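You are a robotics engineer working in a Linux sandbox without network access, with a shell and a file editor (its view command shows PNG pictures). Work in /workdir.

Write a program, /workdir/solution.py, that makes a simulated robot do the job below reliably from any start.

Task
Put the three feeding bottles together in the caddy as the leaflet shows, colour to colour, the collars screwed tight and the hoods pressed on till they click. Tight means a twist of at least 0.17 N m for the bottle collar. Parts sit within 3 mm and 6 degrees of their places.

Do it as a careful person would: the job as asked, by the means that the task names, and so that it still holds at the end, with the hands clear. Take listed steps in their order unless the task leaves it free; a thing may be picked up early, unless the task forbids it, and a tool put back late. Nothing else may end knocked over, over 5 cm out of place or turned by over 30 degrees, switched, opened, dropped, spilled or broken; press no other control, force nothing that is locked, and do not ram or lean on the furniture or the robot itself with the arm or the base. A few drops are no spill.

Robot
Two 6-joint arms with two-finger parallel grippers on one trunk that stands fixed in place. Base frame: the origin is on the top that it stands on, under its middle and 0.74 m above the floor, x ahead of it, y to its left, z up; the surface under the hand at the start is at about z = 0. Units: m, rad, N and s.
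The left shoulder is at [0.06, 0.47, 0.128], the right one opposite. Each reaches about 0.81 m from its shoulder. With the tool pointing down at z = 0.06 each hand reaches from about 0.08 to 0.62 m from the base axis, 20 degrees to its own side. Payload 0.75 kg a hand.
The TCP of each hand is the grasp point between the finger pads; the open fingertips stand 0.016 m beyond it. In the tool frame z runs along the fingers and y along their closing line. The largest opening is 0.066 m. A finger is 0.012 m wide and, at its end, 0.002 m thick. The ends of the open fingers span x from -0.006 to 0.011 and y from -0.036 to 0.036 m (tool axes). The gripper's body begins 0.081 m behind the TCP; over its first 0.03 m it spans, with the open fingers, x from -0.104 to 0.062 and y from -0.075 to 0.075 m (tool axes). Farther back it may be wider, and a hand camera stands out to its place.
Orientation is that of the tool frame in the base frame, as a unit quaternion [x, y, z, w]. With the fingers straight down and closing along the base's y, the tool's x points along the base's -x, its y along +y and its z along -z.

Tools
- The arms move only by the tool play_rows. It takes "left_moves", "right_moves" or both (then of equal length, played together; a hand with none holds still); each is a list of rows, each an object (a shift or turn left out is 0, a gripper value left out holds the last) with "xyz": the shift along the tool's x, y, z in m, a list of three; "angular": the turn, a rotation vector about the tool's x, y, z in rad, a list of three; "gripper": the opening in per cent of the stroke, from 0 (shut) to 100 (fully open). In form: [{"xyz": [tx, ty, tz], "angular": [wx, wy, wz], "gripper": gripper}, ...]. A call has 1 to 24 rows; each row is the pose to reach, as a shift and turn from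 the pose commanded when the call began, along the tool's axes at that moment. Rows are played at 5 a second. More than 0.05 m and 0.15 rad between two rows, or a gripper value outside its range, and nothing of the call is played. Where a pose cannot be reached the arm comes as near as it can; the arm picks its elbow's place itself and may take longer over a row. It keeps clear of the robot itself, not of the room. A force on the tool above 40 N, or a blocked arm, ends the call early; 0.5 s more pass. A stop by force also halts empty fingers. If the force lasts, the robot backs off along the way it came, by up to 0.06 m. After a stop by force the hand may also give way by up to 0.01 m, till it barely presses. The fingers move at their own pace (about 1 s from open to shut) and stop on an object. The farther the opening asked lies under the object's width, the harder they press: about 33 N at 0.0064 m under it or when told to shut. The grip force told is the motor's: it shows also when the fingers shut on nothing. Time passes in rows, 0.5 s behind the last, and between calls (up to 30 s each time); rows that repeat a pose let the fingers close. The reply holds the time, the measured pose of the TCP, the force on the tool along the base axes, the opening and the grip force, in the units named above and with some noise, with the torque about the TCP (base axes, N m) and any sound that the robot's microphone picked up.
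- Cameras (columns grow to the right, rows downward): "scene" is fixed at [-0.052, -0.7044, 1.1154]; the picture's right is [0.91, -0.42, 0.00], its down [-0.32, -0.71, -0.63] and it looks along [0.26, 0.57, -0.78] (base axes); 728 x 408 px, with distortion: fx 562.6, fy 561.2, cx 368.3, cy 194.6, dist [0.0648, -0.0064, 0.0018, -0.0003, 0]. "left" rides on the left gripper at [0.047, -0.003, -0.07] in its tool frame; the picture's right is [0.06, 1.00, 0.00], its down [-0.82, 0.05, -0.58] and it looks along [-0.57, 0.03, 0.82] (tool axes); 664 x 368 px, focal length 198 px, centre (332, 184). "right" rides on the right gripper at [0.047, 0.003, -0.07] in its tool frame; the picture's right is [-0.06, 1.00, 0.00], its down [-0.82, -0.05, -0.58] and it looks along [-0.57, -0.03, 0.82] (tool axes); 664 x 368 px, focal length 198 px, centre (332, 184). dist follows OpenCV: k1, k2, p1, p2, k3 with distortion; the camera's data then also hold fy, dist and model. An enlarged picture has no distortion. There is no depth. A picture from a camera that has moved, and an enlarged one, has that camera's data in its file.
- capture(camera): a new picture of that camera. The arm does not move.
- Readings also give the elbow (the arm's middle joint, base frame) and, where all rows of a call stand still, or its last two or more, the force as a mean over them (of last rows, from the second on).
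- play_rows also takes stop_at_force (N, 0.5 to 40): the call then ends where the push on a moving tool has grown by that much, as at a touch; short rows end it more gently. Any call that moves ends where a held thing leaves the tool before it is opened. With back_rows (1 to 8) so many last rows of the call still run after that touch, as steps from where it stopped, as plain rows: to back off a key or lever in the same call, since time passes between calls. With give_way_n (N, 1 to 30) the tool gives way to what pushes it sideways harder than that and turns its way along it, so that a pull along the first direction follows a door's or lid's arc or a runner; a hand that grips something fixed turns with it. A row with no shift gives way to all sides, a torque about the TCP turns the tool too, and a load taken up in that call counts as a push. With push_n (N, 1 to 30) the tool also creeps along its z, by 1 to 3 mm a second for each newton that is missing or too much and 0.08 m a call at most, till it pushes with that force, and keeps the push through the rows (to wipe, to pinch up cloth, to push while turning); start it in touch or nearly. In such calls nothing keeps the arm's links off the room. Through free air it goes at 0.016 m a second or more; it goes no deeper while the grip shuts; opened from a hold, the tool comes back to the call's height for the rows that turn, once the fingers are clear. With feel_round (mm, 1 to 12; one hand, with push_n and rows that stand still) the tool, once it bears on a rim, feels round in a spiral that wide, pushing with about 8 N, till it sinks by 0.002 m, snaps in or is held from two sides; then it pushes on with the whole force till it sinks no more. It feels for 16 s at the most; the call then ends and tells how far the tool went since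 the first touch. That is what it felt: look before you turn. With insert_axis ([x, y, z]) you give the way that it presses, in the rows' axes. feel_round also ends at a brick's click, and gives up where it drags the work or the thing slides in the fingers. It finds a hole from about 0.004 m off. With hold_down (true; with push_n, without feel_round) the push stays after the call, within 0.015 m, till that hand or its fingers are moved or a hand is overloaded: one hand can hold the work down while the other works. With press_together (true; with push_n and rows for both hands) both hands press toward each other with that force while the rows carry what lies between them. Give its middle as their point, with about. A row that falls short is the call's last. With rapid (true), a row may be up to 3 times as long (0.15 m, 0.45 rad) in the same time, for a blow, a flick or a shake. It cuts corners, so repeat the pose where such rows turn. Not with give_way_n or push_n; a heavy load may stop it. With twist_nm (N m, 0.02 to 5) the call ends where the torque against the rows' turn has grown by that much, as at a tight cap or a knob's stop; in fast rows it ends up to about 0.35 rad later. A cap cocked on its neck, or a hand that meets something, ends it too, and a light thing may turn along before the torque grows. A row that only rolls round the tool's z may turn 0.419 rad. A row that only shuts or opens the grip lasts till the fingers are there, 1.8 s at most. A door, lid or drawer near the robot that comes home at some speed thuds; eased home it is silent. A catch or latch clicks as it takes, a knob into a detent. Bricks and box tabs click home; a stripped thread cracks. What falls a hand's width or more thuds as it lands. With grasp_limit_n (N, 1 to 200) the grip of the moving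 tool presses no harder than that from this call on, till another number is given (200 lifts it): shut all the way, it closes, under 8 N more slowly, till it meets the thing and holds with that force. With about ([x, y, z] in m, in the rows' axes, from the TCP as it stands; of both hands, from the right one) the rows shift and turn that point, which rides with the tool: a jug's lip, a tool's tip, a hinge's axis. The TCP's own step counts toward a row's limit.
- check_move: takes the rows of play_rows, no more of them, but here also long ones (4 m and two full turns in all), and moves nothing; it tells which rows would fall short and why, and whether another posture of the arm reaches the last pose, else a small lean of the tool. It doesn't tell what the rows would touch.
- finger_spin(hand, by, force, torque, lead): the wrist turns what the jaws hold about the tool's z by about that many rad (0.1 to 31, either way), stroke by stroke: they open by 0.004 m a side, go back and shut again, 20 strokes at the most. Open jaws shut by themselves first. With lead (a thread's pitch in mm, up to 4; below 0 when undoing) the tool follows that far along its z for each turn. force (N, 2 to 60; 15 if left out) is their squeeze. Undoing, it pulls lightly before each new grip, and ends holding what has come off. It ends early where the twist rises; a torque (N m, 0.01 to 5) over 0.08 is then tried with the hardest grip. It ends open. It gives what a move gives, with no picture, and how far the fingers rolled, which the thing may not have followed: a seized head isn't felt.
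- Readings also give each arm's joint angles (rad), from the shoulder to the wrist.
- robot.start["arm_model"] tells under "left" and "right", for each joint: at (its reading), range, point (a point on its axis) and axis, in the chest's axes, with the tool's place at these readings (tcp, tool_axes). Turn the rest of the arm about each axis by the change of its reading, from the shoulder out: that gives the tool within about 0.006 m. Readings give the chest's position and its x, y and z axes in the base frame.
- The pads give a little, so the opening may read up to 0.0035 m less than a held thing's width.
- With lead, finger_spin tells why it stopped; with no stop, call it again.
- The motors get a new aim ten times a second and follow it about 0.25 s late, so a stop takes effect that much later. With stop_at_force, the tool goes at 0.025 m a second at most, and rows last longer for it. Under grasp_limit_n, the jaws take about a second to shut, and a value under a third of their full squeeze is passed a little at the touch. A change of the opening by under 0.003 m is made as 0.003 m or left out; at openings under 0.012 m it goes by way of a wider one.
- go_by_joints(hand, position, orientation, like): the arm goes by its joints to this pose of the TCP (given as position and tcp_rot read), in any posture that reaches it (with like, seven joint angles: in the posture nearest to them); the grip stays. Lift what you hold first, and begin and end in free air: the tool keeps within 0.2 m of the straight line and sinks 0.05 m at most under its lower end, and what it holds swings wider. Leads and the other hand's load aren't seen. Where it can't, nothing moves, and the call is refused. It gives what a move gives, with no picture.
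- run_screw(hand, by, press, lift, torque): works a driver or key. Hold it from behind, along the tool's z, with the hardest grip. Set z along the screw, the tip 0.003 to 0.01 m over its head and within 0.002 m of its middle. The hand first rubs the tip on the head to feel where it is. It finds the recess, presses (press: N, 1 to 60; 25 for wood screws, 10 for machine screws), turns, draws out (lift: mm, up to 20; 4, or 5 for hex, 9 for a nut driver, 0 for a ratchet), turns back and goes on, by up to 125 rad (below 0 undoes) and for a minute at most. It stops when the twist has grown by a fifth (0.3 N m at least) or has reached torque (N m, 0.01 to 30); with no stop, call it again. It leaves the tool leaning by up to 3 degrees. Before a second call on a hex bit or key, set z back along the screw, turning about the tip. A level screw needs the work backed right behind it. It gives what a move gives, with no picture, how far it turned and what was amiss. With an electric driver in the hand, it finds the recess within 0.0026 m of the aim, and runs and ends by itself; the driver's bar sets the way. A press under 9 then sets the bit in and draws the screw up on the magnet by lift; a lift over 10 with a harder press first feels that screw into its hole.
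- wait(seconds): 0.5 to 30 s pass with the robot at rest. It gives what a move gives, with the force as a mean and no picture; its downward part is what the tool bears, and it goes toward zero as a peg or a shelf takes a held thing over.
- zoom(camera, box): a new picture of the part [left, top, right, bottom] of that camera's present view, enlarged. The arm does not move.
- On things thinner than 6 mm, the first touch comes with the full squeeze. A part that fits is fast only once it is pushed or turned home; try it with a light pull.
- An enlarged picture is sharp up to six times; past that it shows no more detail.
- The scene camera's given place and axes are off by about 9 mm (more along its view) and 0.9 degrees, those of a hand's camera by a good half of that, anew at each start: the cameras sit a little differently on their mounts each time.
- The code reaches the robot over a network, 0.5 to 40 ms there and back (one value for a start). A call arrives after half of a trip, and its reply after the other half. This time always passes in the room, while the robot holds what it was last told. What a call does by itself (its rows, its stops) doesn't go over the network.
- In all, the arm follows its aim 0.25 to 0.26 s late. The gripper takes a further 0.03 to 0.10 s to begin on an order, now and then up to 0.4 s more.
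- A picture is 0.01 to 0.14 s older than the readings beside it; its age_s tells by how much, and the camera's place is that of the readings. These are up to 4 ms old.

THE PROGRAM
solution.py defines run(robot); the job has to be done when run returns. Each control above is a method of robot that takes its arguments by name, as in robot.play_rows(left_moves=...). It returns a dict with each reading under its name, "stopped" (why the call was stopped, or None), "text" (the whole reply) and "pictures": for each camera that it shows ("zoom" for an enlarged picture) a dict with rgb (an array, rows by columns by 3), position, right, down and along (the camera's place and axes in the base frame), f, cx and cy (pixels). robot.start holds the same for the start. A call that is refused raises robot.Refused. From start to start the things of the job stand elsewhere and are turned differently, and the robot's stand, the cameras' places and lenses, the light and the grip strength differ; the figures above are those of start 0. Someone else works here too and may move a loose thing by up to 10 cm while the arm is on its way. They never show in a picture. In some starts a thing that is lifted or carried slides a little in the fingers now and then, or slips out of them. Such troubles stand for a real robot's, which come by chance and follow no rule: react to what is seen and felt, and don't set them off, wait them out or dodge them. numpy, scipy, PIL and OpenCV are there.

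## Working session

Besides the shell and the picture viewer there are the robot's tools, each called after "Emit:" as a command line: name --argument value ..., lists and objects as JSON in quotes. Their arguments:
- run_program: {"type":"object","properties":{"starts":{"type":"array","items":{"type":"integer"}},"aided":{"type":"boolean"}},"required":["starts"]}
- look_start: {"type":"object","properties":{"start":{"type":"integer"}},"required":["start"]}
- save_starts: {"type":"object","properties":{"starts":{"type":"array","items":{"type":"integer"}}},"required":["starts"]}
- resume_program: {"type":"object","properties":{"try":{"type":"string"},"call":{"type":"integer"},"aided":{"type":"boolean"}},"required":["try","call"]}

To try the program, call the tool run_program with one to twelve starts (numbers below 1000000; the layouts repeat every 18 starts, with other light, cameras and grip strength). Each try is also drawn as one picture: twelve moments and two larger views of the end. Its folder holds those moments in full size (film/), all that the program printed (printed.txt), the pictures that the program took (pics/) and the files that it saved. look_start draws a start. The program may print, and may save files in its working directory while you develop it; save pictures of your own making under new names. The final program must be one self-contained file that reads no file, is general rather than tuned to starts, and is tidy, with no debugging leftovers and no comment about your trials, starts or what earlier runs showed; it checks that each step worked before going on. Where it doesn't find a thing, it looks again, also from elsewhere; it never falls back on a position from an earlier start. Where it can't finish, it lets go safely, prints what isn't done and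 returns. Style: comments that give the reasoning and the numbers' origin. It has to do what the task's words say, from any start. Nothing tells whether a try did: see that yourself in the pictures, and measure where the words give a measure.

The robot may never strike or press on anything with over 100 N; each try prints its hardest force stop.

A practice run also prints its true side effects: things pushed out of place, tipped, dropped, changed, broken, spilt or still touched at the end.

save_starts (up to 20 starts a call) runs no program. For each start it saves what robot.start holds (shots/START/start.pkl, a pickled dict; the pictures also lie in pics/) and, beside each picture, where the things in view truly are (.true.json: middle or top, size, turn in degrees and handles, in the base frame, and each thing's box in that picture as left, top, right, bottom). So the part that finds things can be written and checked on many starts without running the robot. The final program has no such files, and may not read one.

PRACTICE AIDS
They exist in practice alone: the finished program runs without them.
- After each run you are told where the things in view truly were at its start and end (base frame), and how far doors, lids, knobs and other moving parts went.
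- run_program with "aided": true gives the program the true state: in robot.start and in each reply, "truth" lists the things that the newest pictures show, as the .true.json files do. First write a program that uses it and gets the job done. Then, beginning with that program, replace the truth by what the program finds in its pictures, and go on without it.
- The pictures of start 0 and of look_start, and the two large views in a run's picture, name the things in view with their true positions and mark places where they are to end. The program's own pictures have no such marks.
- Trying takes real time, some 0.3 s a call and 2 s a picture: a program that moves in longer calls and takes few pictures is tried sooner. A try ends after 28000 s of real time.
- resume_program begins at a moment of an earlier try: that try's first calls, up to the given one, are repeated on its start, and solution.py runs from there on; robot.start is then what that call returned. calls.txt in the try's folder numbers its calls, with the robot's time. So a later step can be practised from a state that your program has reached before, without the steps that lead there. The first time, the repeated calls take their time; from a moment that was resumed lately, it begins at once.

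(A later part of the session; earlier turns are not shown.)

```bash
cd /workdir && ls -la . dev runs && cat dev/xlib.py dev/kin.py dev/ctl.py
```

```text
.:
total 88
drwxr-xr-x  8 agent agent  4096 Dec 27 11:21 .
drwxr-xr-x 22 root  root   4096 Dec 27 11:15 ..
drwxr-xr-x  2 agent agent  4096 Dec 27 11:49 dev
drwxr-xr-x  2 agent agent  4096 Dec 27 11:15 pics
drwxr-xr-x 13 agent agent  4096 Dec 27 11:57 runs
drwxr-xr-x 20 agent agent  4096 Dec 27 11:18 shots
-rw-r--r--  1 agent agent  8870 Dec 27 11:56 solution.py
drwxr-xr-x  3 agent agent  4096 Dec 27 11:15 start0
-rw-r--r--  1 agent agent 44735 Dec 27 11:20 truth18.pkl
drwxr-xr-x  2 agent agent  4096 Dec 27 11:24 view

dev:
total 80
drwxr-xr-x 2 agent agent 4096 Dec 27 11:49 .
drwxr-xr-x 8 agent agent 4096 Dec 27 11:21 ..
-rw-r--r-- 1 agent agent 3659 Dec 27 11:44 ctl.py
-rw-r--r-- 1 agent agent 1403 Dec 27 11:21 e1.py
-rw-r--r-- 1 agent agent 1387 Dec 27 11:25 e2.py
-rw-r--r-- 1 agent agent 1653 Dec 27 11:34 e3.py
-rw-r--r-- 1 agent agent 1458 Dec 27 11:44 e4.py
-rw-r--r-- 1 agent agent  695 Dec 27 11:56 e5.py
-rw-r--r-- 1 agent agent  902 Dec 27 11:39 fit0.py
-rw-r--r-- 1 agent agent 2935 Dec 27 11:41 fit1.py
-rw-r--r-- 1 agent agent 1358 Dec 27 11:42 fit2.py
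-rw-r--r-- 1 agent agent 1515 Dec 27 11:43 fit3.py
-rw-r--r-- 1 agent agent 1062 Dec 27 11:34 kin.py
-rw-r--r-- 1 agent agent 1397 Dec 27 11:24 kin0.py
-rw-r--r-- 1 agent agent  794 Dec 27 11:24 mont.py
-rw-r--r-- 1 agent agent  192 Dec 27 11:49 show.sh
-rw-r--r-- 1 agent agent 8776 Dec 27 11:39 vis0.py
-rw-r--r-- 1 agent agent 3454 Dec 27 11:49 xlib.py

runs:
total 52
drwxr-xr-x 13 agent agent 4096 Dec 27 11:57 .
drwxr-xr-x  8 agent agent 4096 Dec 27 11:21 ..
drwxr-xr-x  4 agent agent 4096 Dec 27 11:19 002_start0
drwxr-xr-x  4 agent agent 4096 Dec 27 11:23 003_start0
drwxr-xr-x  4 agent agent 4096 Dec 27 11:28 004_start0
drwxr-xr-x  4 agent agent 4096 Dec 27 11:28 004_start1
drwxr-xr-x  4 agent agent 4096 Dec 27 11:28 004_start2
drwxr-xr-x  4 agent agent 4096 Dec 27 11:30 005_start0
drwxr-xr-x  4 agent agent 4096 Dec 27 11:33 006_start0
drwxr-xr-x  4 agent agent 4096 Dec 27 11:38 007_start0
drwxr-xr-x  4 agent agent 4096 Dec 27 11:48 008_start0
drwxr-xr-x  4 agent agent 4096 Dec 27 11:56 009_start0
drwxr-xr-x  4 agent agent 4096 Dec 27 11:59 010_start0
import numpy as np, pickle, time, cv2
from scipy.spatial.transform import Rotation as Rot
SH={'left':np.array([.06,.47,.128]),'right':np.array([.06,-.47,.128])}
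def Rq(q): return Rot.from_quat(q).as_matrix()
def ori(az,tilt=0.):
    d=np.array([np.cos(az),np.sin(az),0.]); z=np.sin(tilt)*d+np.array([0,0,-np.cos(tilt)])
    y=np.array([-d[1],d[0],0.]); return np.column_stack([np.cross(y,z),y,z])
def azof(h,p): return np.arctan2(p[1]-SH[h][1],p[0]-SH[h][0])
class X:
    def __init__(s,robot):
        s.r=robot; s.log=[]; s.last=dict(robot.start); s.f=open('log.txt','w')
        if 'left_position' not in s.last: s.last.update(robot.wait(seconds=.5))
        s.cmd={h:s.pose(h) for h in('left','right')}; s.log.append(('start',{},s.strip(robot.start),None))
    def strip(s,r):
        o={k:v for k,v in r.items() if k!='pictures'}
        return o
    def say(s,*a): print(*a,file=s.f); s.f.flush()
    def pose(s,h): return np.array(s.last[h+'_position']),Rq(s.last[h+'_tcp_rot'])
    def call(s,name,tag=None,**k):
        t=time.time(); r=getattr(s.r,name)(**k); dt=time.time()-t
        s.last.update({a:b for a,b in r.items()})
        pics={}
        if name in('capture','zoom'):
            pics={a:dict(b) for a,b in r['pictures'].items()}
            for b in pics.values(): b['rgb']=np.array(b['rgb'])
        s.log.append((name,k,s.strip(r),pics,tag,{h:(s.cmd[h][0].copy(),s.cmd[h][1].copy()) for h in s.cmd},s.strip(s.last)))
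        s.say(f'#{len(s.log)-1} {name} {tag} {dt:.1f}s pics={list(r.get("pictures",{}))} stopped={r.get("stopped")}')
        if name not in('zoom','capture'): extra(s,r)
        return r
    def rep(s,h):
        p,R=s.pose(h); cp,cR=s.cmd[h]; L=s.last
        s.say('   ',h,'t',L['clock'],'p',p.round(4),'err mm',((p-cp)*1e3).round(1),'deg',np.degrees(Rot.from_matrix(R@cR.T).as_rotvec()).round(2),'F',L[h+'_wrist_force'],'M',L[h+'_moment'],'gap',L[h+'_finger_gap'],L[h+'_grasp_force'])
    def rows(s,h,p,R,step=.03,astep=.12,grip=None,hold=0):
        cp,cR=s.cmd[h]; d=cR.T@(np.array(p)-cp); w=Rot.from_matrix(cR.T@R).as_rotvec()
        n=max(1,int(np.ceil(max(np.linalg.norm(d)/step,np.linalg.norm(w)/astep))))
        rows=[dict(xyz=(d*i/n).tolist(),angular=(w*i/n).tolist()) for i in list(range(1,n+1))+[n]*hold]
        if grip is not None:
            for r in rows: r['gripper']=grip
        return rows
    def move(s,h,p,R=None,step=.03,astep=.12,grip=None,hold=0,tag=None,**k):
        p=np.array(p,float)
        if R is None: R=s.cmd[h][1]
        while True:
            rows=s.rows(h,p,R,step,astep,grip,hold)[:24]; cp,cR=s.cmd[h]
            full=len(s.rows(h,p,R,step,astep,grip,hold))<=24
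            s.cmd[h]=(cp+cR@np.array(rows[-1]['xyz']),cR@Rot.from_rotvec(rows[-1]['angular']).as_matrix())
            r=s.call('play_rows',tag,**{h+'_moves':rows},**k); s.rep(h)
            if r['stopped']: s.cmd[h]=s.pose(h); return r
            if full: return r
    def goto(s,h,p,R,**k):
        s.cmd[h]=(np.array(p,float),R)
        r=s.call('go_by_joints',hand=h,position=list(map(float,p)),orientation=Rot.from_matrix(R).as_quat().tolist(),**k); s.rep(h); return r
    def grip(s,h,g,n=1,**k):
        r=s.call('play_rows',**{h+'_moves':[dict(gripper=g)]*n},**k); s.rep(h); return r
    def save(s): pickle.dump(s.log,open('log.pkl','wb'))
def run(robot):
    x=Y(robot)
    try: exp(x,robot)
    except Exception as e:
        import traceback; traceback.print_exc()
    finally: x.save()
SIDE={'left':-1.,'right':1.}
L1,L2,L3,A0=.3059,.3,.1997,.1961
def rz(a): c,s=np.cos(a),np.sin(a); return np.array([[c,-s,0],[s,c,0],[0,0,1.]])
def ry(a): c,s=np.cos(a),np.sin(a); return np.array([[c,0,s],[0,1.,0],[-s,0,c]])
def canon(h,q): s=SIDE[h]; return np.array([s*q[0],q[1],q[3],s*q[4],q[5],s*q[6]])
def uncanon(h,t): s=SIDE[h]; return [float(v) for v in (s*t[0],t[1],0,t[2],s*t[3],t[4],s*t[5])]
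def fk(h,t):
    A=rz(t[0]); F=A@ry(t[1]+t[2]); R=F@rz(t[3])@ry(t[4])@rz(t[5])
    return SH[h]+L1*(A@ry(t[1]+A0))[:,2]+L2*F[:,2]+L3*R[:,2],R
def wrap(a): return (a+np.pi)%(2*np.pi)-np.pi
def ik(h,p,R):
    w=p-L3*R[:,2]-SH[h]; phi=np.arctan2(w[1],w[0]); r=np.hypot(w[0],w[1]); D=np.linalg.norm(w)
    c=(D*D-L1*L1-L2*L2)/(2*L1*L2)
    if abs(c)>1: return None
    e=np.arccos(c); a=np.arctan2(r,w[2])-np.arctan2(L2*np.sin(e),L1+L2*c)
    M=(rz(phi)@ry(a+e)).T@R
    r1=np.arctan(M[1,2]*M[0,2]/(M[0,2]**2+1e-6)); w=np.arctan2(M[0,2]*np.cos(r1)+M[1,2]*np.sin(r1),M[2,2]); N=(rz(r1)@ry(w)).T@M
    return np.array([phi,a-A0,e+A0,r1,w,np.arctan2(N[1,0],N[0,0])])
def band(h,t):
    b=t[1]+t[2]; R=fk(h,t)[1]; d=np.array([np.cos(t[0]),np.sin(t[0]),0]); rt=L3*R[:,2]@d
    u=L1*np.sin(t[1]+A0)+L2*np.sin(b)+.3*rt
    c=np.array([0,-13.2-64*(u-.3),-6,0,-1.5-20*rt,0]); w=np.array([2.5,13.7+31*(u-.3),7,2.7,3.8,3])
    return c*1e-3,w*1e-3
class Y(X):
    def q(s,h): return canon(h,s.last[h+'_joint angles'])
    def sync(s,h):
        p,R=s.pose(h); s.goto(h,p+[0,0,.005],R)
    def plan(s,h,p,R,v=.035,va=.11,hold=0,comp=True):
        p0,R0=s.pose(h); w=Rot.from_matrix(R0.T@R).as_rotvec()
        n=int(np.ceil(1.5*max(np.linalg.norm(p-p0)/v,np.linalg.norm(w)/va)))+1; out=[]; qp=ik(h,p0,R0)
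        for i in range(1,n+1):
            f=i/n; f=f*f*(3-2*f); q=ik(h,p0+f*(p-p0),R0@Rot.from_rotvec(f*w).as_matrix())
            if q is None: raise ValueError('reach')
            if i==1: sg=np.zeros(6); q0=qp
            dq=q-qp; sg=np.where(np.abs(dq)>1e-3/n,np.sign(dq),sg*0); c,b=band(h,q); out.append(q+c+sg*b); qp=q
        return out+[out[-1]]*hold,q,sg
    def play(s,h,qs,grip=None,tag=None,**k):
        for i in range(0,len(qs),24):
            cp,cR=s.cmd[h]; rows=[]
            for q in qs[i:i+24]:
                p,R=fk(h,q); rows.append(dict(xyz=(cR.T@(p-cp)).tolist(),angular=Rot.from_matrix(cR.T@R).as_rotvec().tolist()))
                if grip is not None: rows[-1]['gripper']=grip
            s.cmd[h]=(p,R); r=s.call('play_rows',tag,**{h+'_moves':rows},**k)
            if r['stopped']: s.say('STOP',r['text']); break
        return r
    def mv(s,h,p,R,v=.035,va=.11,hold=0,grip=None,tag=None,**k):
        p=np.array(p,float); qs,q,sg=s.plan(h,p,R,v,va,hold); r=s.play(h,qs,grip,tag,**k); pm,Rm=s.pose(h); L=s.last
        s.log[-1]+=(dict(want=q,sg=sg,n=len(qs),qc=qs[-1]),)
        s.say('   ',h,'t',L['clock'],'p',pm.round(4),'err mm',((pm-p)*1e3).round(1),'mrad',((ik(h,pm,Rm)-q)*1e3).round(0),'F',L[h+'_wrist_force'],'gap',L[h+'_finger_gap'],L[h+'_grasp_force'],L.get('sound',''))
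        return r
def polar(h,r,az,z): return SH[h]*[1,1,0]+[r*np.cos(az),r*np.sin(az),z]
def zoom_at(x,h,pic,P,size,tag):
    d=np.array(P)-pic['position']; z=d@pic['along']; u=pic['cx']+pic['f']*(d@pic['right'])/z; v=pic['cy']+pic['f']*(d@pic['down'])/z
    H,W=pic['rgb'].shape[:2]; hh=min(H/2,max(H/12,pic['f']*(size/2/z+.05))); hw=hh*W/H
    u=np.clip(u,hw,W-hw); v=np.clip(v,hh,H-hh)
    return x.call('zoom',camera=h,box=[int(u-hw),int(v-hh),int(u+hw),int(v+hh)],tag=tag)
OFF={'left':np.array([-.76,-5.28,10.49,-9.66,-25.3,83.27])*1e-3,'right':np.array([-8.81,-1.85,3.2,17.91,3.93,-17.21])*1e-3}
UP=np.array([0,0,1.])
def tpose(x,h): return fk(h,ik(h,*x.pose(h))+OFF[h])
def tmv(x,h,p,R,fine=0,**k):
    pr,Rr=fk(h,ik(h,np.array(p,float),R)-OFF[h]); r=x.mv(h,pr,Rr,**k)
    for i in range(fine):
        if np.linalg.norm(x.pose(h)[0]-pr)<.0008: break
        r=x.mv(h,pr,Rr)
    return r
def szoom(x,P,size=.25,tag=None):
    pic=x.r.start['pictures']['scene'] if 'scene' in x.r.start['pictures'] else SCENE
    r=zoom_at(x,'scene',pic,P,size-.1,tag); tr(x,r,P); return r
def tr(x,r,P):
    for t in r.get('truth',[]):
        if np.hypot(*(np.array(t['centre'])-P)[:2])<.04 or 'caddy' in t['name']: x.say('      TRUTH',t['name'],t['centre'],'yaw',t['yaw'],'tilt',t['tilt'],t['foot_top_z'])
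SCENE=dict(position=np.array([-0.052,-0.7044,1.1154]),right=np.array([0.9089,-0.4169,0.0]),down=np.array([-0.3234,-0.7051,-0.6311]),along=np.array([0.2631,0.5736,-0.7757]),f=562.6,cx=368.3,cy=194.6,rgb=np.zeros((408,728,3)))
def extra(x,r):
    t=[l for l in r['text'].split('\n') if not any(l.startswith(k) for k in('left_','right_','chest','clock','left joints','right joints'))]
    if t: x.say('      TEXT',t)
```

```bash
cd /workdir && cat dev/e4.py dev/e5.py dev/show.sh dev/mont.py; cat dev/vis0.py
```

```text
def pickplace(x,h,src,zg,dst,zs,tilt,zc,op,name,release=True):
    S=np.array([*src,0]); D=np.array([*dst,0]); Rs=ori(azof(h,src),tilt); Rd=ori(azof(h,dst),tilt)
    x.say('=====',name)
    tmv(x,h,S+UP*max(zc,.16),Rs,grip=op); tmv(x,h,S+UP*(zg+.045),Rs); tmv(x,h,S+UP*zg,Rs,fine=1); x.call('capture',camera=h,tag=name+' pre')
    x.grip(h,0); x.call('capture',camera=h,tag=name+' held'); zg=tpose(x,h)[0][2]; o=Rs.T@(S+UP*zg-tpose(x,h)[0]); o[1]=0
    tmv(x,h,S+UP*zc,Rs); tmv(x,h,D+UP*zc,Rd); r=x.call('capture',camera=h,tag=name+' over'); tr(x,r,D)
    D=D-Rd@o
    tmv(x,h,D+UP*(zs[0]+zg),Rd,fine=2); r=x.call('capture',camera=h,tag=name+' near'); tr(x,r,D)
    for z in zs[1:]: x.say('  foot to',z); tmv(x,h,D+UP*(z+zg),Rd,v=.008,hold=1)
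    r=x.call('capture',camera=h,tag=name+' in'); tr(x,r,D)
    if release:
        x.grip(h,op); tmv(x,h,D+UP*zc,Rd); r=x.call('capture',camera=h,tag=name+' done'); tr(x,r,D)
def exp(x,robot):
    for h in('left','right'): x.sync(h)
    x.mv('right',polar('right',.3,-.3,.25),ori(-.3,0)); h='left'; G=(.3562,.219)
    pickplace(x,h,(.299,.473),.075,G,(.042,.03,.02,.01,.004,0,-.004),.3,.2,100,'bottle')
    pickplace(x,h,(.475,.33),.024,G,(.123,.11,.1,.096,.092),.3,.17,80,'vent')
    pickplace(x,h,(.259,.317),.022,G,(.134,.127,.123,.12),.3,.18,70,'teat')
    szoom(x,np.array([*G,.1]))
    pickplace(x,h,(.23,.004),.018,G,(.168,.14,.125,.118,.114,.11,.106),0,.2,100,'collar',False)
    szoom(x,np.array([*G,.1]))
def exp(x,robot):
    h='left'; G=np.array([.3562,.2185,0])
    def look():
        r=x.call('zoom',camera=h,box=[200,60,464,206]); x.say('     ',[(t['name'].split()[-1],t['centre'],t['yaw'],t['tilt']) for t in r['truth'] if np.hypot(*(np.array(t['centre'])-G)[:2])<.04 and t['name'].split()[-1] in('bottle','collar','caddy')])
    def roll(a,n,**k): r=x.call('play_rows',left_moves=[dict(angular=[0,0,a*i/n]) for i in range(1,n+1)],**k); x.rep(h); x.say('   J7',x.q(h)[5]); return r
    roll(2.,6); look()
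    for s in range(3):
        x.grip(h,95); roll(-4,10); x.grip(h,0); look()
        for i in range(4):
            roll(1.,4); look()
            if x.last['left_moment'][2]>.45: return
d=${1:-$(ls -d runs/* | tail -1)}; grep -v '^#.*stopped=None' $d/log.txt | sed 's/mrad \[[^]]*\]//; s/deg \[[^]]*\]//; s/  */ /g; s/vented feeding //; s/TRUTH bottle /T /' | cut -c1-${2:-200}
import sys,cv2,numpy as np
def mont(ims,cols=2,out='view/m.png',labels=None,scale=1.):
    ims=[cv2.resize(i,None,fx=scale,fy=scale,interpolation=cv2.INTER_AREA) if scale!=1 else i for i in ims]
    H=max(i.shape[0] for i in ims);W=max(i.shape[1] for i in ims); rows=-(-len(ims)//cols)
    M=np.zeros((H*rows,W*cols,3),np.uint8)
    for k,i in enumerate(ims):
        M[(k//cols)*H:(k//cols)*H+i.shape[0],(k%cols)*W:(k%cols)*W+i.shape[1]]=i
        if labels: cv2.putText(M,str(labels[k]),((k%cols)*W+4,(k//cols)*H+16),0,.5,(0,255,255),1)
    cv2.imwrite(out,M)
if __name__=='__main__':
    cols=int(sys.argv[1]); fs=sys.argv[2:]; sc=1.
    if fs[0].replace('.','').isdigit(): sc=float(fs[0]); fs=fs[1:]
    mont([cv2.imread(f) for f in fs],cols,labels=[f.split('/')[-1] for f in fs],scale=sc)
import numpy as np, cv2, pickle
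from scipy.spatial.transform import Rotation as Rot
from scipy.ndimage import map_coordinates
np.set_printoptions(suppress=True,linewidth=200,precision=4)
PROF={'vent':[(12.5,0),(15,5),(15,20),(18.5,20),(18.5,27),(10.5,27),(10.5,30),(9.5,31.4)],
'teat':[(18.5,0),(18.5,2),(15,2),(15,10),(13.5,15),(6.5,22),(5.3,28),(6,33),(4.5,38)],
'collar':[(26,0),(26,16),(22.5,16),(22.5,26)],
'hood':[(26,0),(26,15),(23,38),(15,47),(.1,49)],
'ring':[(30,4),(30,34),(27.5,34),(27,4)],
'bottle':[(26.2,68),(26.2,80)]}
PROF={k:np.array(v,float)*1e-3 for k,v in PROF.items()}
HUE={'orange':48,'amber':66,'green':160,'blue':220,'purple':310}
class View:
    def __init__(s,pic,white=None):
        rgb=pic['rgb']; s.f,s.c=pic['f'],np.array([pic['cx'],pic['cy']])
        if 'dist' in pic:
            K=np.array([[pic['f'],0,pic['cx']],[0,pic['fy'],pic['cy']],[0,0,1]]); N=K.copy(); N[1,1]=s.f
            rgb=cv2.undistort(rgb,K,np.array(pic['dist']),None,N)
        s.raw=rgb; s.eye=np.array(pic['position'],float); s.R=Rot.from_matrix(np.column_stack([pic['right'],pic['down'],pic['along']])).as_matrix()
        s.eye0,s.R0=s.eye.copy(),s.R.copy(); s.H,s.W=rgb.shape[:2]
        im=cv2.GaussianBlur(rgb.astype(np.float32),(0,0),.7)
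        if white is None: white=np.array([1.04,1.01,.95])
        im=im/white.astype(np.float32); s.im=im; s.grey=im.mean(2)
        s.a=im[...,0]-im[...,1]; s.b=(im[...,0]+im[...,1])/2-im[...,2]
        s.sat=np.hypot(s.a,s.b)/(s.grey+15); s.hue=np.degrees(np.arctan2(s.b,s.a))%360
        s.cls=np.zeros((s.H,s.W),np.uint8)
        for i,(lo,hi) in enumerate(((25,58),(58,85),(125,185),(195,245),(285,340))): s.cls[(s.hue>=lo)&(s.hue<hi)&(s.sat>(.3 if i<2 else .2))]=i+1
    def proj(s,P):
        Q=(P-s.eye)@s.R; return Q[...,:2]/np.maximum(Q[...,2:],1e-3)*s.f+s.c-.5,Q[...,2]
CI={k:i+1 for i,k in enumerate(HUE)}
def frame(th,eye):
    z=th['axis']; d=eye-th['p']; H=d@z; x=d-H*z; D=np.linalg.norm(x); x=x/D
    return np.array([x,np.cross(z,x),z]),D,H
PHI=np.linspace(0,2*np.pi,48,endpoint=False)+.03
def paint(v,th):
    pr=PROF[th['kind']]; F,D,H=frame(th,v.eye); m=np.zeros((v.H,v.W),np.uint8); phi=PHI
    if th['kind']=='bottle':
        if D<=pr[0,0]: return m
        phi=np.linspace(-1,1,25)*np.arccos(pr[0,0]/D)
    P=th['p']+np.stack([pr[:,:1]*np.cos(phi),pr[:,:1]*np.sin(phi),pr[:,1:]+0*phi],-1)@F; uv,z=v.proj(P)
    if z.min()<.012: return m
    uv=np.round(np.clip(uv,-4000,4000)*8).astype(np.int32)
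    if th['kind']=='bottle': cv2.fillPoly(m,[np.r_[uv[0],uv[1,::-1]]],1,shift=3); return m
    for i in range(1 if th['kind']=='ring' else len(pr)-1): cv2.fillConvexPoly(m,cv2.convexHull(uv[i:i+2].reshape(-1,2)),1,shift=3)
    if th['kind']=='ring':
        a=np.zeros_like(m); b=np.zeros_like(m); cv2.fillConvexPoly(a,uv[-1],1,shift=3); cv2.fillConvexPoly(b,uv[-2],1,shift=3); m[(a&b)>0]=0
    return m
def outline(v,th):
    pr=PROF[th['kind']]; F,D,H=frame(th,v.eye); d=np.diff(pr,axis=0); L=np.linalg.norm(d,axis=1); N=np.c_[d[:,1],-d[:,0]]/L[:,None]
    N=np.r_[[[0,-1.]],N,[[0,-1.] if th['kind']=='ring' else [0,1.]]]; P=[];Nn=[];idx=[]; e=np.array([D,0,H]); px=np.hypot(D,H)/v.f
    for i,(r,z) in enumerate(pr):
        n=int(np.clip(2*np.pi*r/px/3,16,72)); phi=(np.arange(n)+.5)*2*np.pi/n
        f0,f1=[N[k,0]*(D*np.cos(phi)-r)+N[k,1]*(H-z) for k in(i,i+1)]
        if th['kind']=='bottle': f0,f1=D*np.cos(phi)-r,-1
        if N[i,0]*N[i+1,1]-N[i,1]*N[i+1,0]<=0: continue
        for a in phi[f0*f1<0]:
            c,s=np.cos(a),np.sin(a); X=np.array([r*c,r*s,z]); n3=np.cross(X-e,[-s,c,0]); b=N[i]+N[i+1]
            if th['kind']=='bottle': b=np.array([0,2*i-1.])
            n3*=np.sign(n3@[b[0]*c,b[0]*s,b[1]])/np.linalg.norm(n3); P.append(X); Nn.append(n3); idx.append((i,0.,a))
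    for i in range(len(d)):
        nr,nz=N[i+1]
        if nr<.05: continue
        c=(nr*pr[i,0]+nz*(pr[i,1]-H))/(nr*D)
        if abs(c)>=1: continue
        n=int(np.clip(L[i]*D/np.hypot(D,H)/px/3,1,12))
        for t in (np.arange(n)+.5)/n:
            r,z=pr[i]+t*d[i]
            for s in(np.sqrt(1-c*c),-np.sqrt(1-c*c)): P.append([r*c,r*s,z]); Nn.append([nr*c,nr*s,nz]); idx.append((i,t,np.arctan2(s,c)))
    if not P: return np.zeros((0,3)),np.zeros((0,3)),np.zeros((0,3)),F
    return th['p']+np.array(P)@F,np.array(Nn)@F,np.array(idx),F
def ids(v,things):
    I=np.full((v.H,v.W),-1,np.int16); M={}
    for k in sorted(range(len(things)),key=lambda k:-np.linalg.norm(things[k]['p']+things[k]['axis']*PROF[things[k]['kind']][:,1].mean()-v.eye)):
        M[k]=paint(v,things[k]); I[M[k]>0]=k
    return I,M
def edges(v,things,reach):
    I,M=ids(v,things); out=[]
    for k,th in enumerate(things):
        if (I==k).sum()<30: continue
        P,N,idx,F=outline(v,th); uv,z=v.proj(P); n2=(N@v.R)[:,:2]; nl=np.linalg.norm(n2,axis=1); n2/=nl[:,None]
        ok=(uv>reach+3).all(1)&(uv<np.array([v.W,v.H])-reach-4).all(1); P,N,idx,uv,z,n2,nl=[a[ok] for a in(P,N,idx,uv,z,n2,nl)]
        at=lambda t:I[tuple(np.round(uv+t*n2).astype(int).T[::-1])]
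        same=np.array([t['col']==th['col'] or {t['col'],th['col']}=={'orange','amber'} for t in things]+[False])
        ok=(at(-1.2)==k)&~same[at(1.8)]&~same[at(3.5)]; P,N,idx,uv,z,n2,nl=[a[ok] for a in(P,N,idx,uv,z,n2,nl)]
        if not len(P): continue
        t=np.arange(-reach-2.5,reach+2.6,.5); S=(uv[:,None]+t[:,None]*n2[:,None]).astype(np.float32)
        g=lambda im,m=cv2.INTER_LINEAR:cv2.remap(im,S[...,0],S[...,1],m,borderMode=cv2.BORDER_REPLICATE)
        a=np.radians(HUE[th['col']]); c=g(v.a)*np.cos(a)+g(v.b)*np.sin(a); gr=g(v.grey); cl=g(v.cls,cv2.INTER_NEAREST)==CI[th['col']]
        step=c[:,3:-7]+c[:,4:-6]-c[:,6:-4]-c[:,7:-3]; ins=cl[:,1:-9]|cl[:,3:-7]; outs=~cl[:,10:]
        sc=np.where(ins&outs,step,0)*(1-.3*np.abs(t[5:-5])/reach); j=sc.argmax(1); r=np.arange(len(j)); jm=np.clip(j,1,step.shape[1]-2)
        s0,s1,s2=step[r,jm-1],step[r,jm],step[r,jm+1]; e=t[5:-5][jm]+.25*np.clip((s0-s2)/np.minimum(s0-2*s1+s2,-1e-6),-1,1)
        dark=gr[r,j+10]<38
        ok=(sc[r,j]>6)&(j==jm)&~dark
        out.append(dict(k=k,P=P[ok],N=N[ok],e=(e*z*nl/v.f)[ok],px=(z*nl/v.f)[ok],idx=idx[ok],F=F,uv=(uv+e[:,None]*n2)[ok],n=len(ok)))
    return out
def coarse(v,things,win):
    I,M=ids(v,things); rows=[]
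    for k,th in enumerate(things):
        m=M[k]
        if m.sum()<40: continue
        x,y,w,h=cv2.boundingRect(m); T=cv2.copyMakeBorder(m[y:y+h,x:x+w],4,4,4,4,0).astype(np.float32)
        if x==0 or y==0 or x+w==v.W or y+h==v.H: continue
        T=2*T-cv2.dilate(T,np.ones((7,7))); C=np.pad((v.cls==CI[th['col']]).astype(np.float32),win+4)[y:y+h+2*win+8,x:x+w+2*win+8]
        s=cv2.matchTemplate(C,T,cv2.TM_CCORR)/m.sum(); j,i=np.unravel_index(s.argmax(),s.shape)
        if s.max()<.5: continue
        P=th['p']+th['axis']*PROF[th['kind']][:,1].mean(); uv,z=v.proj(P); q=(uv+.5-v.c)/v.f
        rows.append(dict(k=k,P=np.array([P,P]),N=np.array([[1,0,-q[0]],[0,1,-q[1]]])@v.R.T,e=np.array([i-win,j-win])*z/v.f,px=np.ones(2)*z/v.f*3))
    return rows
def solve(v,E,sp=.01,sr=.06):
    if not E: return None
    P,N,e,px=[np.concatenate([o[k] for o in E]) for k in('P','N','e','px')]
    J=-np.c_[N,np.cross(P-v.eye,N)]; sig=np.hypot(.5*px,2e-4); x0=np.r_[v.eye-v.eye0,Rot.from_matrix(v.R@v.R0.T).as_rotvec()]; W=np.diag(1/np.r_[[sp]*3,[sr]*3]**2); x=np.zeros(6)
    for it in range(8):
        w=1/sig**2/(1+((e-J@x)/sig/(2 if it>2 else 6))**2); A=J.T@(w[:,None]*J)+W; x=np.linalg.solve(A,J.T@(w*e)-W@x0)
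    v.eye=v.eye+x[:3]; v.R=Rot.from_rotvec(x[3:]).as_matrix()@v.R
    return np.median(np.abs(e-J@x)/px),len(e),A
def register(v,things,win=30):
    solve(v,coarse(v,things,win)); solve(v,coarse(v,things,win//3))
    for reach in(6,4,3,2,2): E=edges(v,things,reach); r=solve(v,E)
    return r,E
def draw(v,things,E=None):
    im=np.ascontiguousarray(np.clip(v.raw[...,::-1]*1.3,0,255).astype(np.uint8))
    for th in things:
        if paint(v,th).any():
            for p in v.proj(outline(v,th)[0])[0]: cv2.circle(im,tuple(np.round(p).astype(int).tolist()),0,(255,255,255),-1)
    return im
def T(kind,col,x,y): return dict(kind=kind,col=col,p=np.array([x,y,0.]),axis=np.array([0,0,1.]))
def start0():
    a=np.radians(-91); u=np.array([np.cos(a),np.sin(a)])*.092; c=np.array([.355,.124])
    return [T('ring','green',*(c-u)),T('ring','orange',*c),T('ring','purple',*(c+u)),T('bottle','green',.299,.473),T('bottle','orange',.132,.209),T('bottle','purple',.233,.213),
    T('vent','blue',.303,.569),T('vent','blue',.533,.414),T('vent','blue',.475,.33),T('teat','amber',.259,.317),T('teat','amber',.45,.142),T('teat','amber',.441,-.225),
    T('collar','green',.23,.004),T('collar','orange',.535,-.15),T('collar','purple',.511,-.242),T('hood','green',.529,.072),T('hood','orange',.341,-.204),T('hood','purple',.356,-.328)]
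```

View /workdir/start0/pics/000_scene.png

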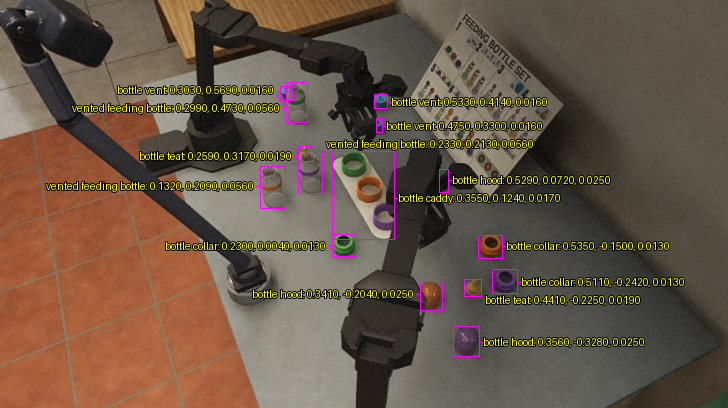

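```bash
cd /workdir && ls runs/008_start0 runs/008_start0/film runs/010_start0; sh dev/show.sh runs/010_start0 260 | head -70; cat dev/fit3.py dev/fit2.py
```

```text
runs/008_start0:
calls.txt
film
film.png
log.pkl
log.txt
pics
printed.txt
solution.py

runs/008_start0/film:
00_0s.png
01_11s.png
02_19s.png
03_30s.png
04_41s.png
05_46s.png
06_58s.png
07_64s.png
08_74s.png
09_87s.png
10_93s.png
11_100s.png

runs/010_start0:
calls.txt
film
film.png
log.pkl
log.txt
pics
printed.txt
solution.py
 left t 101.4 p [0.3576 0.2209 0.1257] err mm [ 0.1 -0.3 -1.2] F [2.1, -2.6, 8.7] M [0.06, 0.3, 0.08] gap 0.0499 32.7
 J7 1.901
 [('bottle', [0.357, 0.218, 0.061], 11.0, 0), ('collar', [0.357, 0.218, 0.122], 46.0, 0)]
 left t 102.4 p [0.3574 0.221 0.125 ] err mm [-0.1 -0.2 -1.9] F [-0.1, -0.9, 3.3] M [0.0, 0.05, 0.03] gap 0.0629 0.0
 left t 104.9 p [0.3573 0.2212 0.1225] err mm [-0.2 0. -4.4] F [-0.9, 1.0, 1.4] M [-0.01, -0.08, -0.04] gap 0.0629 0.0
 J7 -2.068
 left t 106.4 p [0.3571 0.2214 0.1225] err mm [-0.4 0.2 -4.4] F [-1.1, 2.7, 0.3] M [-0.25, -0.05, 0.02] gap 0.0509 32.7
 [('bottle', [0.356, 0.218, 0.061], 10.0, 0), ('collar', [0.356, 0.219, 0.122], 46.0, 0)]
 left t 107.9 p [0.3575 0.2211 0.1221] err mm [ 0. -0.1 -4.8] F [5.4, -4.1, 8.5] M [0.4, 0.22, 0.05] gap 0.0509 32.7
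 J7 -1.086
 [('bottle', [0.356, 0.218, 0.061], -25.0, 0), ('collar', [0.356, 0.218, 0.121], -11.0, 0)]
 left t 109.3 p [0.3575 0.2215 0.122 ] err mm [ 0. 0.3 -4.9] F [5.2, -4.6, 5.8] M [0.25, 0.11, 0.08] gap 0.0509 32.7
 J7 -0.091
 [('bottle', [0.356, 0.218, 0.061], -57.0, 0), ('collar', [0.356, 0.219, 0.121], -68.0, 0)]
 left t 110.6 p [0.3575 0.2217 0.1218] err mm [ 0. 0.5 -5.1] F [5.2, -4.1, 7.0] M [0.24, 0.16, 0.03] gap 0.0509 33.3
 J7 0.908
 [('bottle', [0.356, 0.219, 0.061], -89.0, 0), ('collar', [0.356, 0.219, 0.121], -125.0, 0)]
 left t 112.0 p [0.3576 0.2215 0.1216] err mm [ 0.1 0.3 -5.3] F [5.3, -3.4, 5.9] M [0.08, 0.15, 0.09] gap 0.0509 32.4
 J7 1.908
 [('bottle', [0.356, 0.219, 0.061], -118.0, 1), ('collar', [0.356, 0.218, 0.121], 178.0, 1)]
 left t 113.0 p [0.3576 0.2217 0.1215] err mm [ 0.1 0.5 -5.4] F [1.7, -0.9, 2.3] M [-0.18, -0.09, 0.04] gap 0.0629 0.1
 left t 115.6 p [0.3563 0.222 0.1214] err mm [-1.2 0.8 -5.5] F [-3.7, 3.6, -0.5] M [0.03, -0.14, -0.04] gap 0.0629 0.0
 J7 -2.066
 left t 117.0 p [0.3565 0.2219 0.1213] err mm [-1. 0.7 -5.6] F [0.5, -0.6, 4.6] M [0.36, 0.23, -0.06] gap 0.0492 32.6
 [('bottle', [0.356, 0.22, 0.061], -118.0, 1), ('collar', [0.355, 0.22, 0.121], 178.0, 1)]
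 left t 118.4 p [0.3566 0.2219 0.1213] err mm [-0.9 0.7 -5.6] F [-0.6, 0.2, 1.9] M [-0.04, -0.14, 0.04] gap 0.0494 33.3
 J7 -1.093
 [('bottle', [0.356, 0.218, 0.061], -157.0, 1), ('collar', [0.356, 0.219, 0.121], 121.0, 1)]
 left t 119.8 p [0.3572 0.2227 0.1213] err mm [-0.3 1.5 -5.6] F [4.5, -1.5, 2.8] M [0.13, 0.1, 0.09] gap 0.0492 32.7
 J7 -0.098
 [('bottle', [0.356, 0.219, 0.061], 154.0, 1), ('collar', [0.357, 0.219, 0.121], 64.0, 1)]
 left t 121.2 p [0.358 0.2228 0.121 ] err mm [ 0.5 1.6 -5.9] F [5.7, -3.6, 5.0] M [0.24, 0.05, 0.05] gap 0.0492 33.3
 J7 0.906
 [('bottle', [0.356, 0.219, 0.061], 116.0, 1), ('collar', [0.357, 0.219, 0.121], 6.0, 1)]
 left t 122.5 p [0.3571 0.2217 0.1209] err mm [-0.4 0.5 -6. ] F [-0.4, 0.1, 0.6] M [0.0, -0.06, 0.02] gap 0.0492 32.3
 J7 1.906
 [('bottle', [0.355, 0.219, 0.061], 74.0, 1), ('collar', [0.355, 0.218, 0.121], -51.0, 1)]
 left t 123.5 p [0.3567 0.2221 0.1209] err mm [-0.8 0.9 -6. ] F [-3.0, 3.1, -0.2] M [-0.26, -0.14, 0.07] gap 0.0624 0.0
 left t 126.1 p [0.3558 0.2224 0.121 ] err mm [-1.7 1.2 -5.9] F [-2.1, 0.8, -2.1] M [-0.04, -0.13, -0.01] gap 0.0624 0.1
 J7 -2.068
 left t 127.5 p [0.3559 0.2224 0.121 ] err mm [-1.6 1.2 -5.9] F [-1.0, 1.0, -0.4] M [-0.13, 0.11, 0.02] gap 0.0504 32.5
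 [('bottle', [0.354, 0.22, 0.061], 73.0, 0), ('collar', [0.354, 0.22, 0.12], -51.0, 0)]
 left t 128.9 p [0.3566 0.2222 0.1205] err mm [-0.9 1. -6.4] F [-3.0, 1.8, 0.4] M [-0.13, -0.31, 0.05] gap 0.0504 33.2
 J7 -1.094
 [('bottle', [0.355, 0.22, 0.061], 21.0, 0), ('collar', [0.355, 0.219, 0.12], -108.0, 0)]
 left t 130.3 p [0.3568 0.2226 0.1205] err mm [-0.7 1.4 -6.4] F [-3.7, 3.9, -0.2] M [-0.04, -0.04, 0.06] gap 0.0504 32.2
 J7 -0.096
 [('bottle', [0.355, 0.22, 0.061], -26.0, 0), ('collar', [0.356, 0.22, 0.12], -165.0, 0)]
 left t 131.7 p [0.3568 0.2223 0.1205] err mm [-0.7 1.1 -6.4] F [-3.0, 2.9, 0.0] M [-0.03, 0.01, 0.1] gap 0.0504 32.6
 J7 0.904
 [('bottle', [0.355, 0.219, 0.061], -80.0, 1), ('collar', [0.355, 0.219, 0.12], 138.0, 1)]
 left t 133.0 p [0.3571 0.2217 0.1207] err mm [-0.4 0.5 -6.2] F [4.1, -2.6, 5.2] M [0.18, 0.1, 0.03] gap 0.0504 33.0
 J7 1.902
 [('bottle', [0.355, 0.219, 0.061], -131.0, 1), ('collar', [0.356, 0.218, 0.12], 81.0, 1)]
import sys,numpy as np,pickle
exec(open('dev/xlib.py').read()); exec(open('dev/kin.py').read()); s=open('dev/fit2.py').read(); exec(s[s.index('def jac'):s.index('D=[]')])
np.set_printoptions(suppress=True,linewidth=200,precision=2)
D=pickle.load(open('/tmp/D.pkl','rb'))
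def play(hist,b=.005):
    s=np.zeros(6)
    for d in np.diff(hist,axis=0): s=np.clip(s+d/b,-1,1)
    return s
for h in('left','right'):
  for use in('om','omg','omb','omgb','omgbc','omgbf'):
    rows=[]
    for d in D:
        if d['h']!=h: continue
        J,tau,R=jac(h,d['q'],d['eye']); M=np.zeros((6,6)); M[:3,:3]=R; M[3:,3:]=R; Jt=jac(h,d['q'],d['tcp'])[0]
        B={'o':(J,[.05]*6),'m':(M,[.005]*3+[.01]*3),'g':(J*tau,[.01]*6),'b':(J*play(d['hist']),[.01]*6),'c':(np.c_[J*np.sin(d['q']),J*np.cos(d['q'])],[.02]*12),'f':(J*(Jt.T@d['F']),[.01]*6)}
        rows.append((np.hstack([B[k][0] for k in use]),d['y'],np.linalg.inv(d['C']+np.diag(np.r_[[3e-4]*3,[1e-3]*3]**2)),d,J,R)); pr=np.concatenate([B[k][1] for k in use])
    A=np.diag(1/pr**2)+sum(H.T@W@H for H,y,W,*_ in rows); x=np.linalg.solve(A,sum(H.T@W@y for H,y,W,*_ in rows)); res=np.array([y-H@x for H,y,*_ in rows])
    print(h,use,len(rows),'rms mm',res[:,:3].std(0)*1e3,'deg',np.degrees(res[:,3:].std(0))); print('    ',' | '.join(str(x[i:i+6]*1e3) for i in range(0,len(x),6)))
    if use==sys.argv[1]:
        for (H,y,W,d,J,R),r in zip(rows,res): print(d['name'],d['q'],play(d['hist']).round(0),'res as joints',np.linalg.solve(J.T@W@J+np.eye(6)/.03**2,J.T@W@r).round(3)*1e3)
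import sys; sys.path.insert(0,'dev')
from vis0 import *
exec(open('dev/xlib.py').read()); exec(open('dev/kin.py').read())
V,things,P=pickle.load(open('/tmp/V2.pkl','rb')); PROF.update(P)
def jac(h,t,pt):
    A=rz(t[0]); F=A@ry(t[1]+t[2]); el=SH[h]+L1*(A@ry(t[1]+A0))[:,2]; w=el+L2*F[:,2]; G=F@rz(t[3]); R=G@ry(t[4])@rz(t[5])
    ax=[np.array([0,0,1.]),A[:,1],A[:,1],F[:,2],G[:,1],R[:,2]]; o=[SH[h],SH[h],el,w,w,w]
    J=np.array([np.r_[np.cross(a,pt-b),a] for a,b in zip(ax,o)]).T
    ms=[(1.2,(SH[h]+el)/2,1),(1.2,(el+w)/2,2),(.5,w,2),(.7,w+.1*R[:,2],5)]
    tau=np.array([sum(ax[j]@np.cross(c-o[j],[0,0,-9.81*m]) for m,c,k in ms if k>=j) for j in range(6)])
    return J,tau,R
D=[]
for v in V:
    if v.zoom: continue
    E=edges(v,things,2); r=solve(v,E,1,1)
    if r is None or len(E)<4: continue
    D.append(dict(h=v.cam,name=v.name,q=canon(v.cam,v.read[v.cam+'_joint angles']),y=np.r_[v.eye-v.eye0,Rot.from_matrix(v.R@v.R0.T).as_rotvec()],C=np.linalg.inv(r[2]),eye=v.eye0,F=np.r_[v.read[v.cam+'_wrist_force'],v.read[v.cam+'_moment']],tcp=np.array(v.read[v.cam+'_position'])))
for d in D:
    log=pickle.load(open(f"runs/{d['name'][:3]}_start0/log.pkl",'rb')); i=int(d['name'][4:-1]); h=d['h']
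    d['hist']=np.array([canon(h,log[0][2][h+'_joint angles'])]+[canon(h,e[6][h+'_joint angles']) for e in log[1:i+1]])
pickle.dump(D,open('/tmp/D.pkl','wb'))
```

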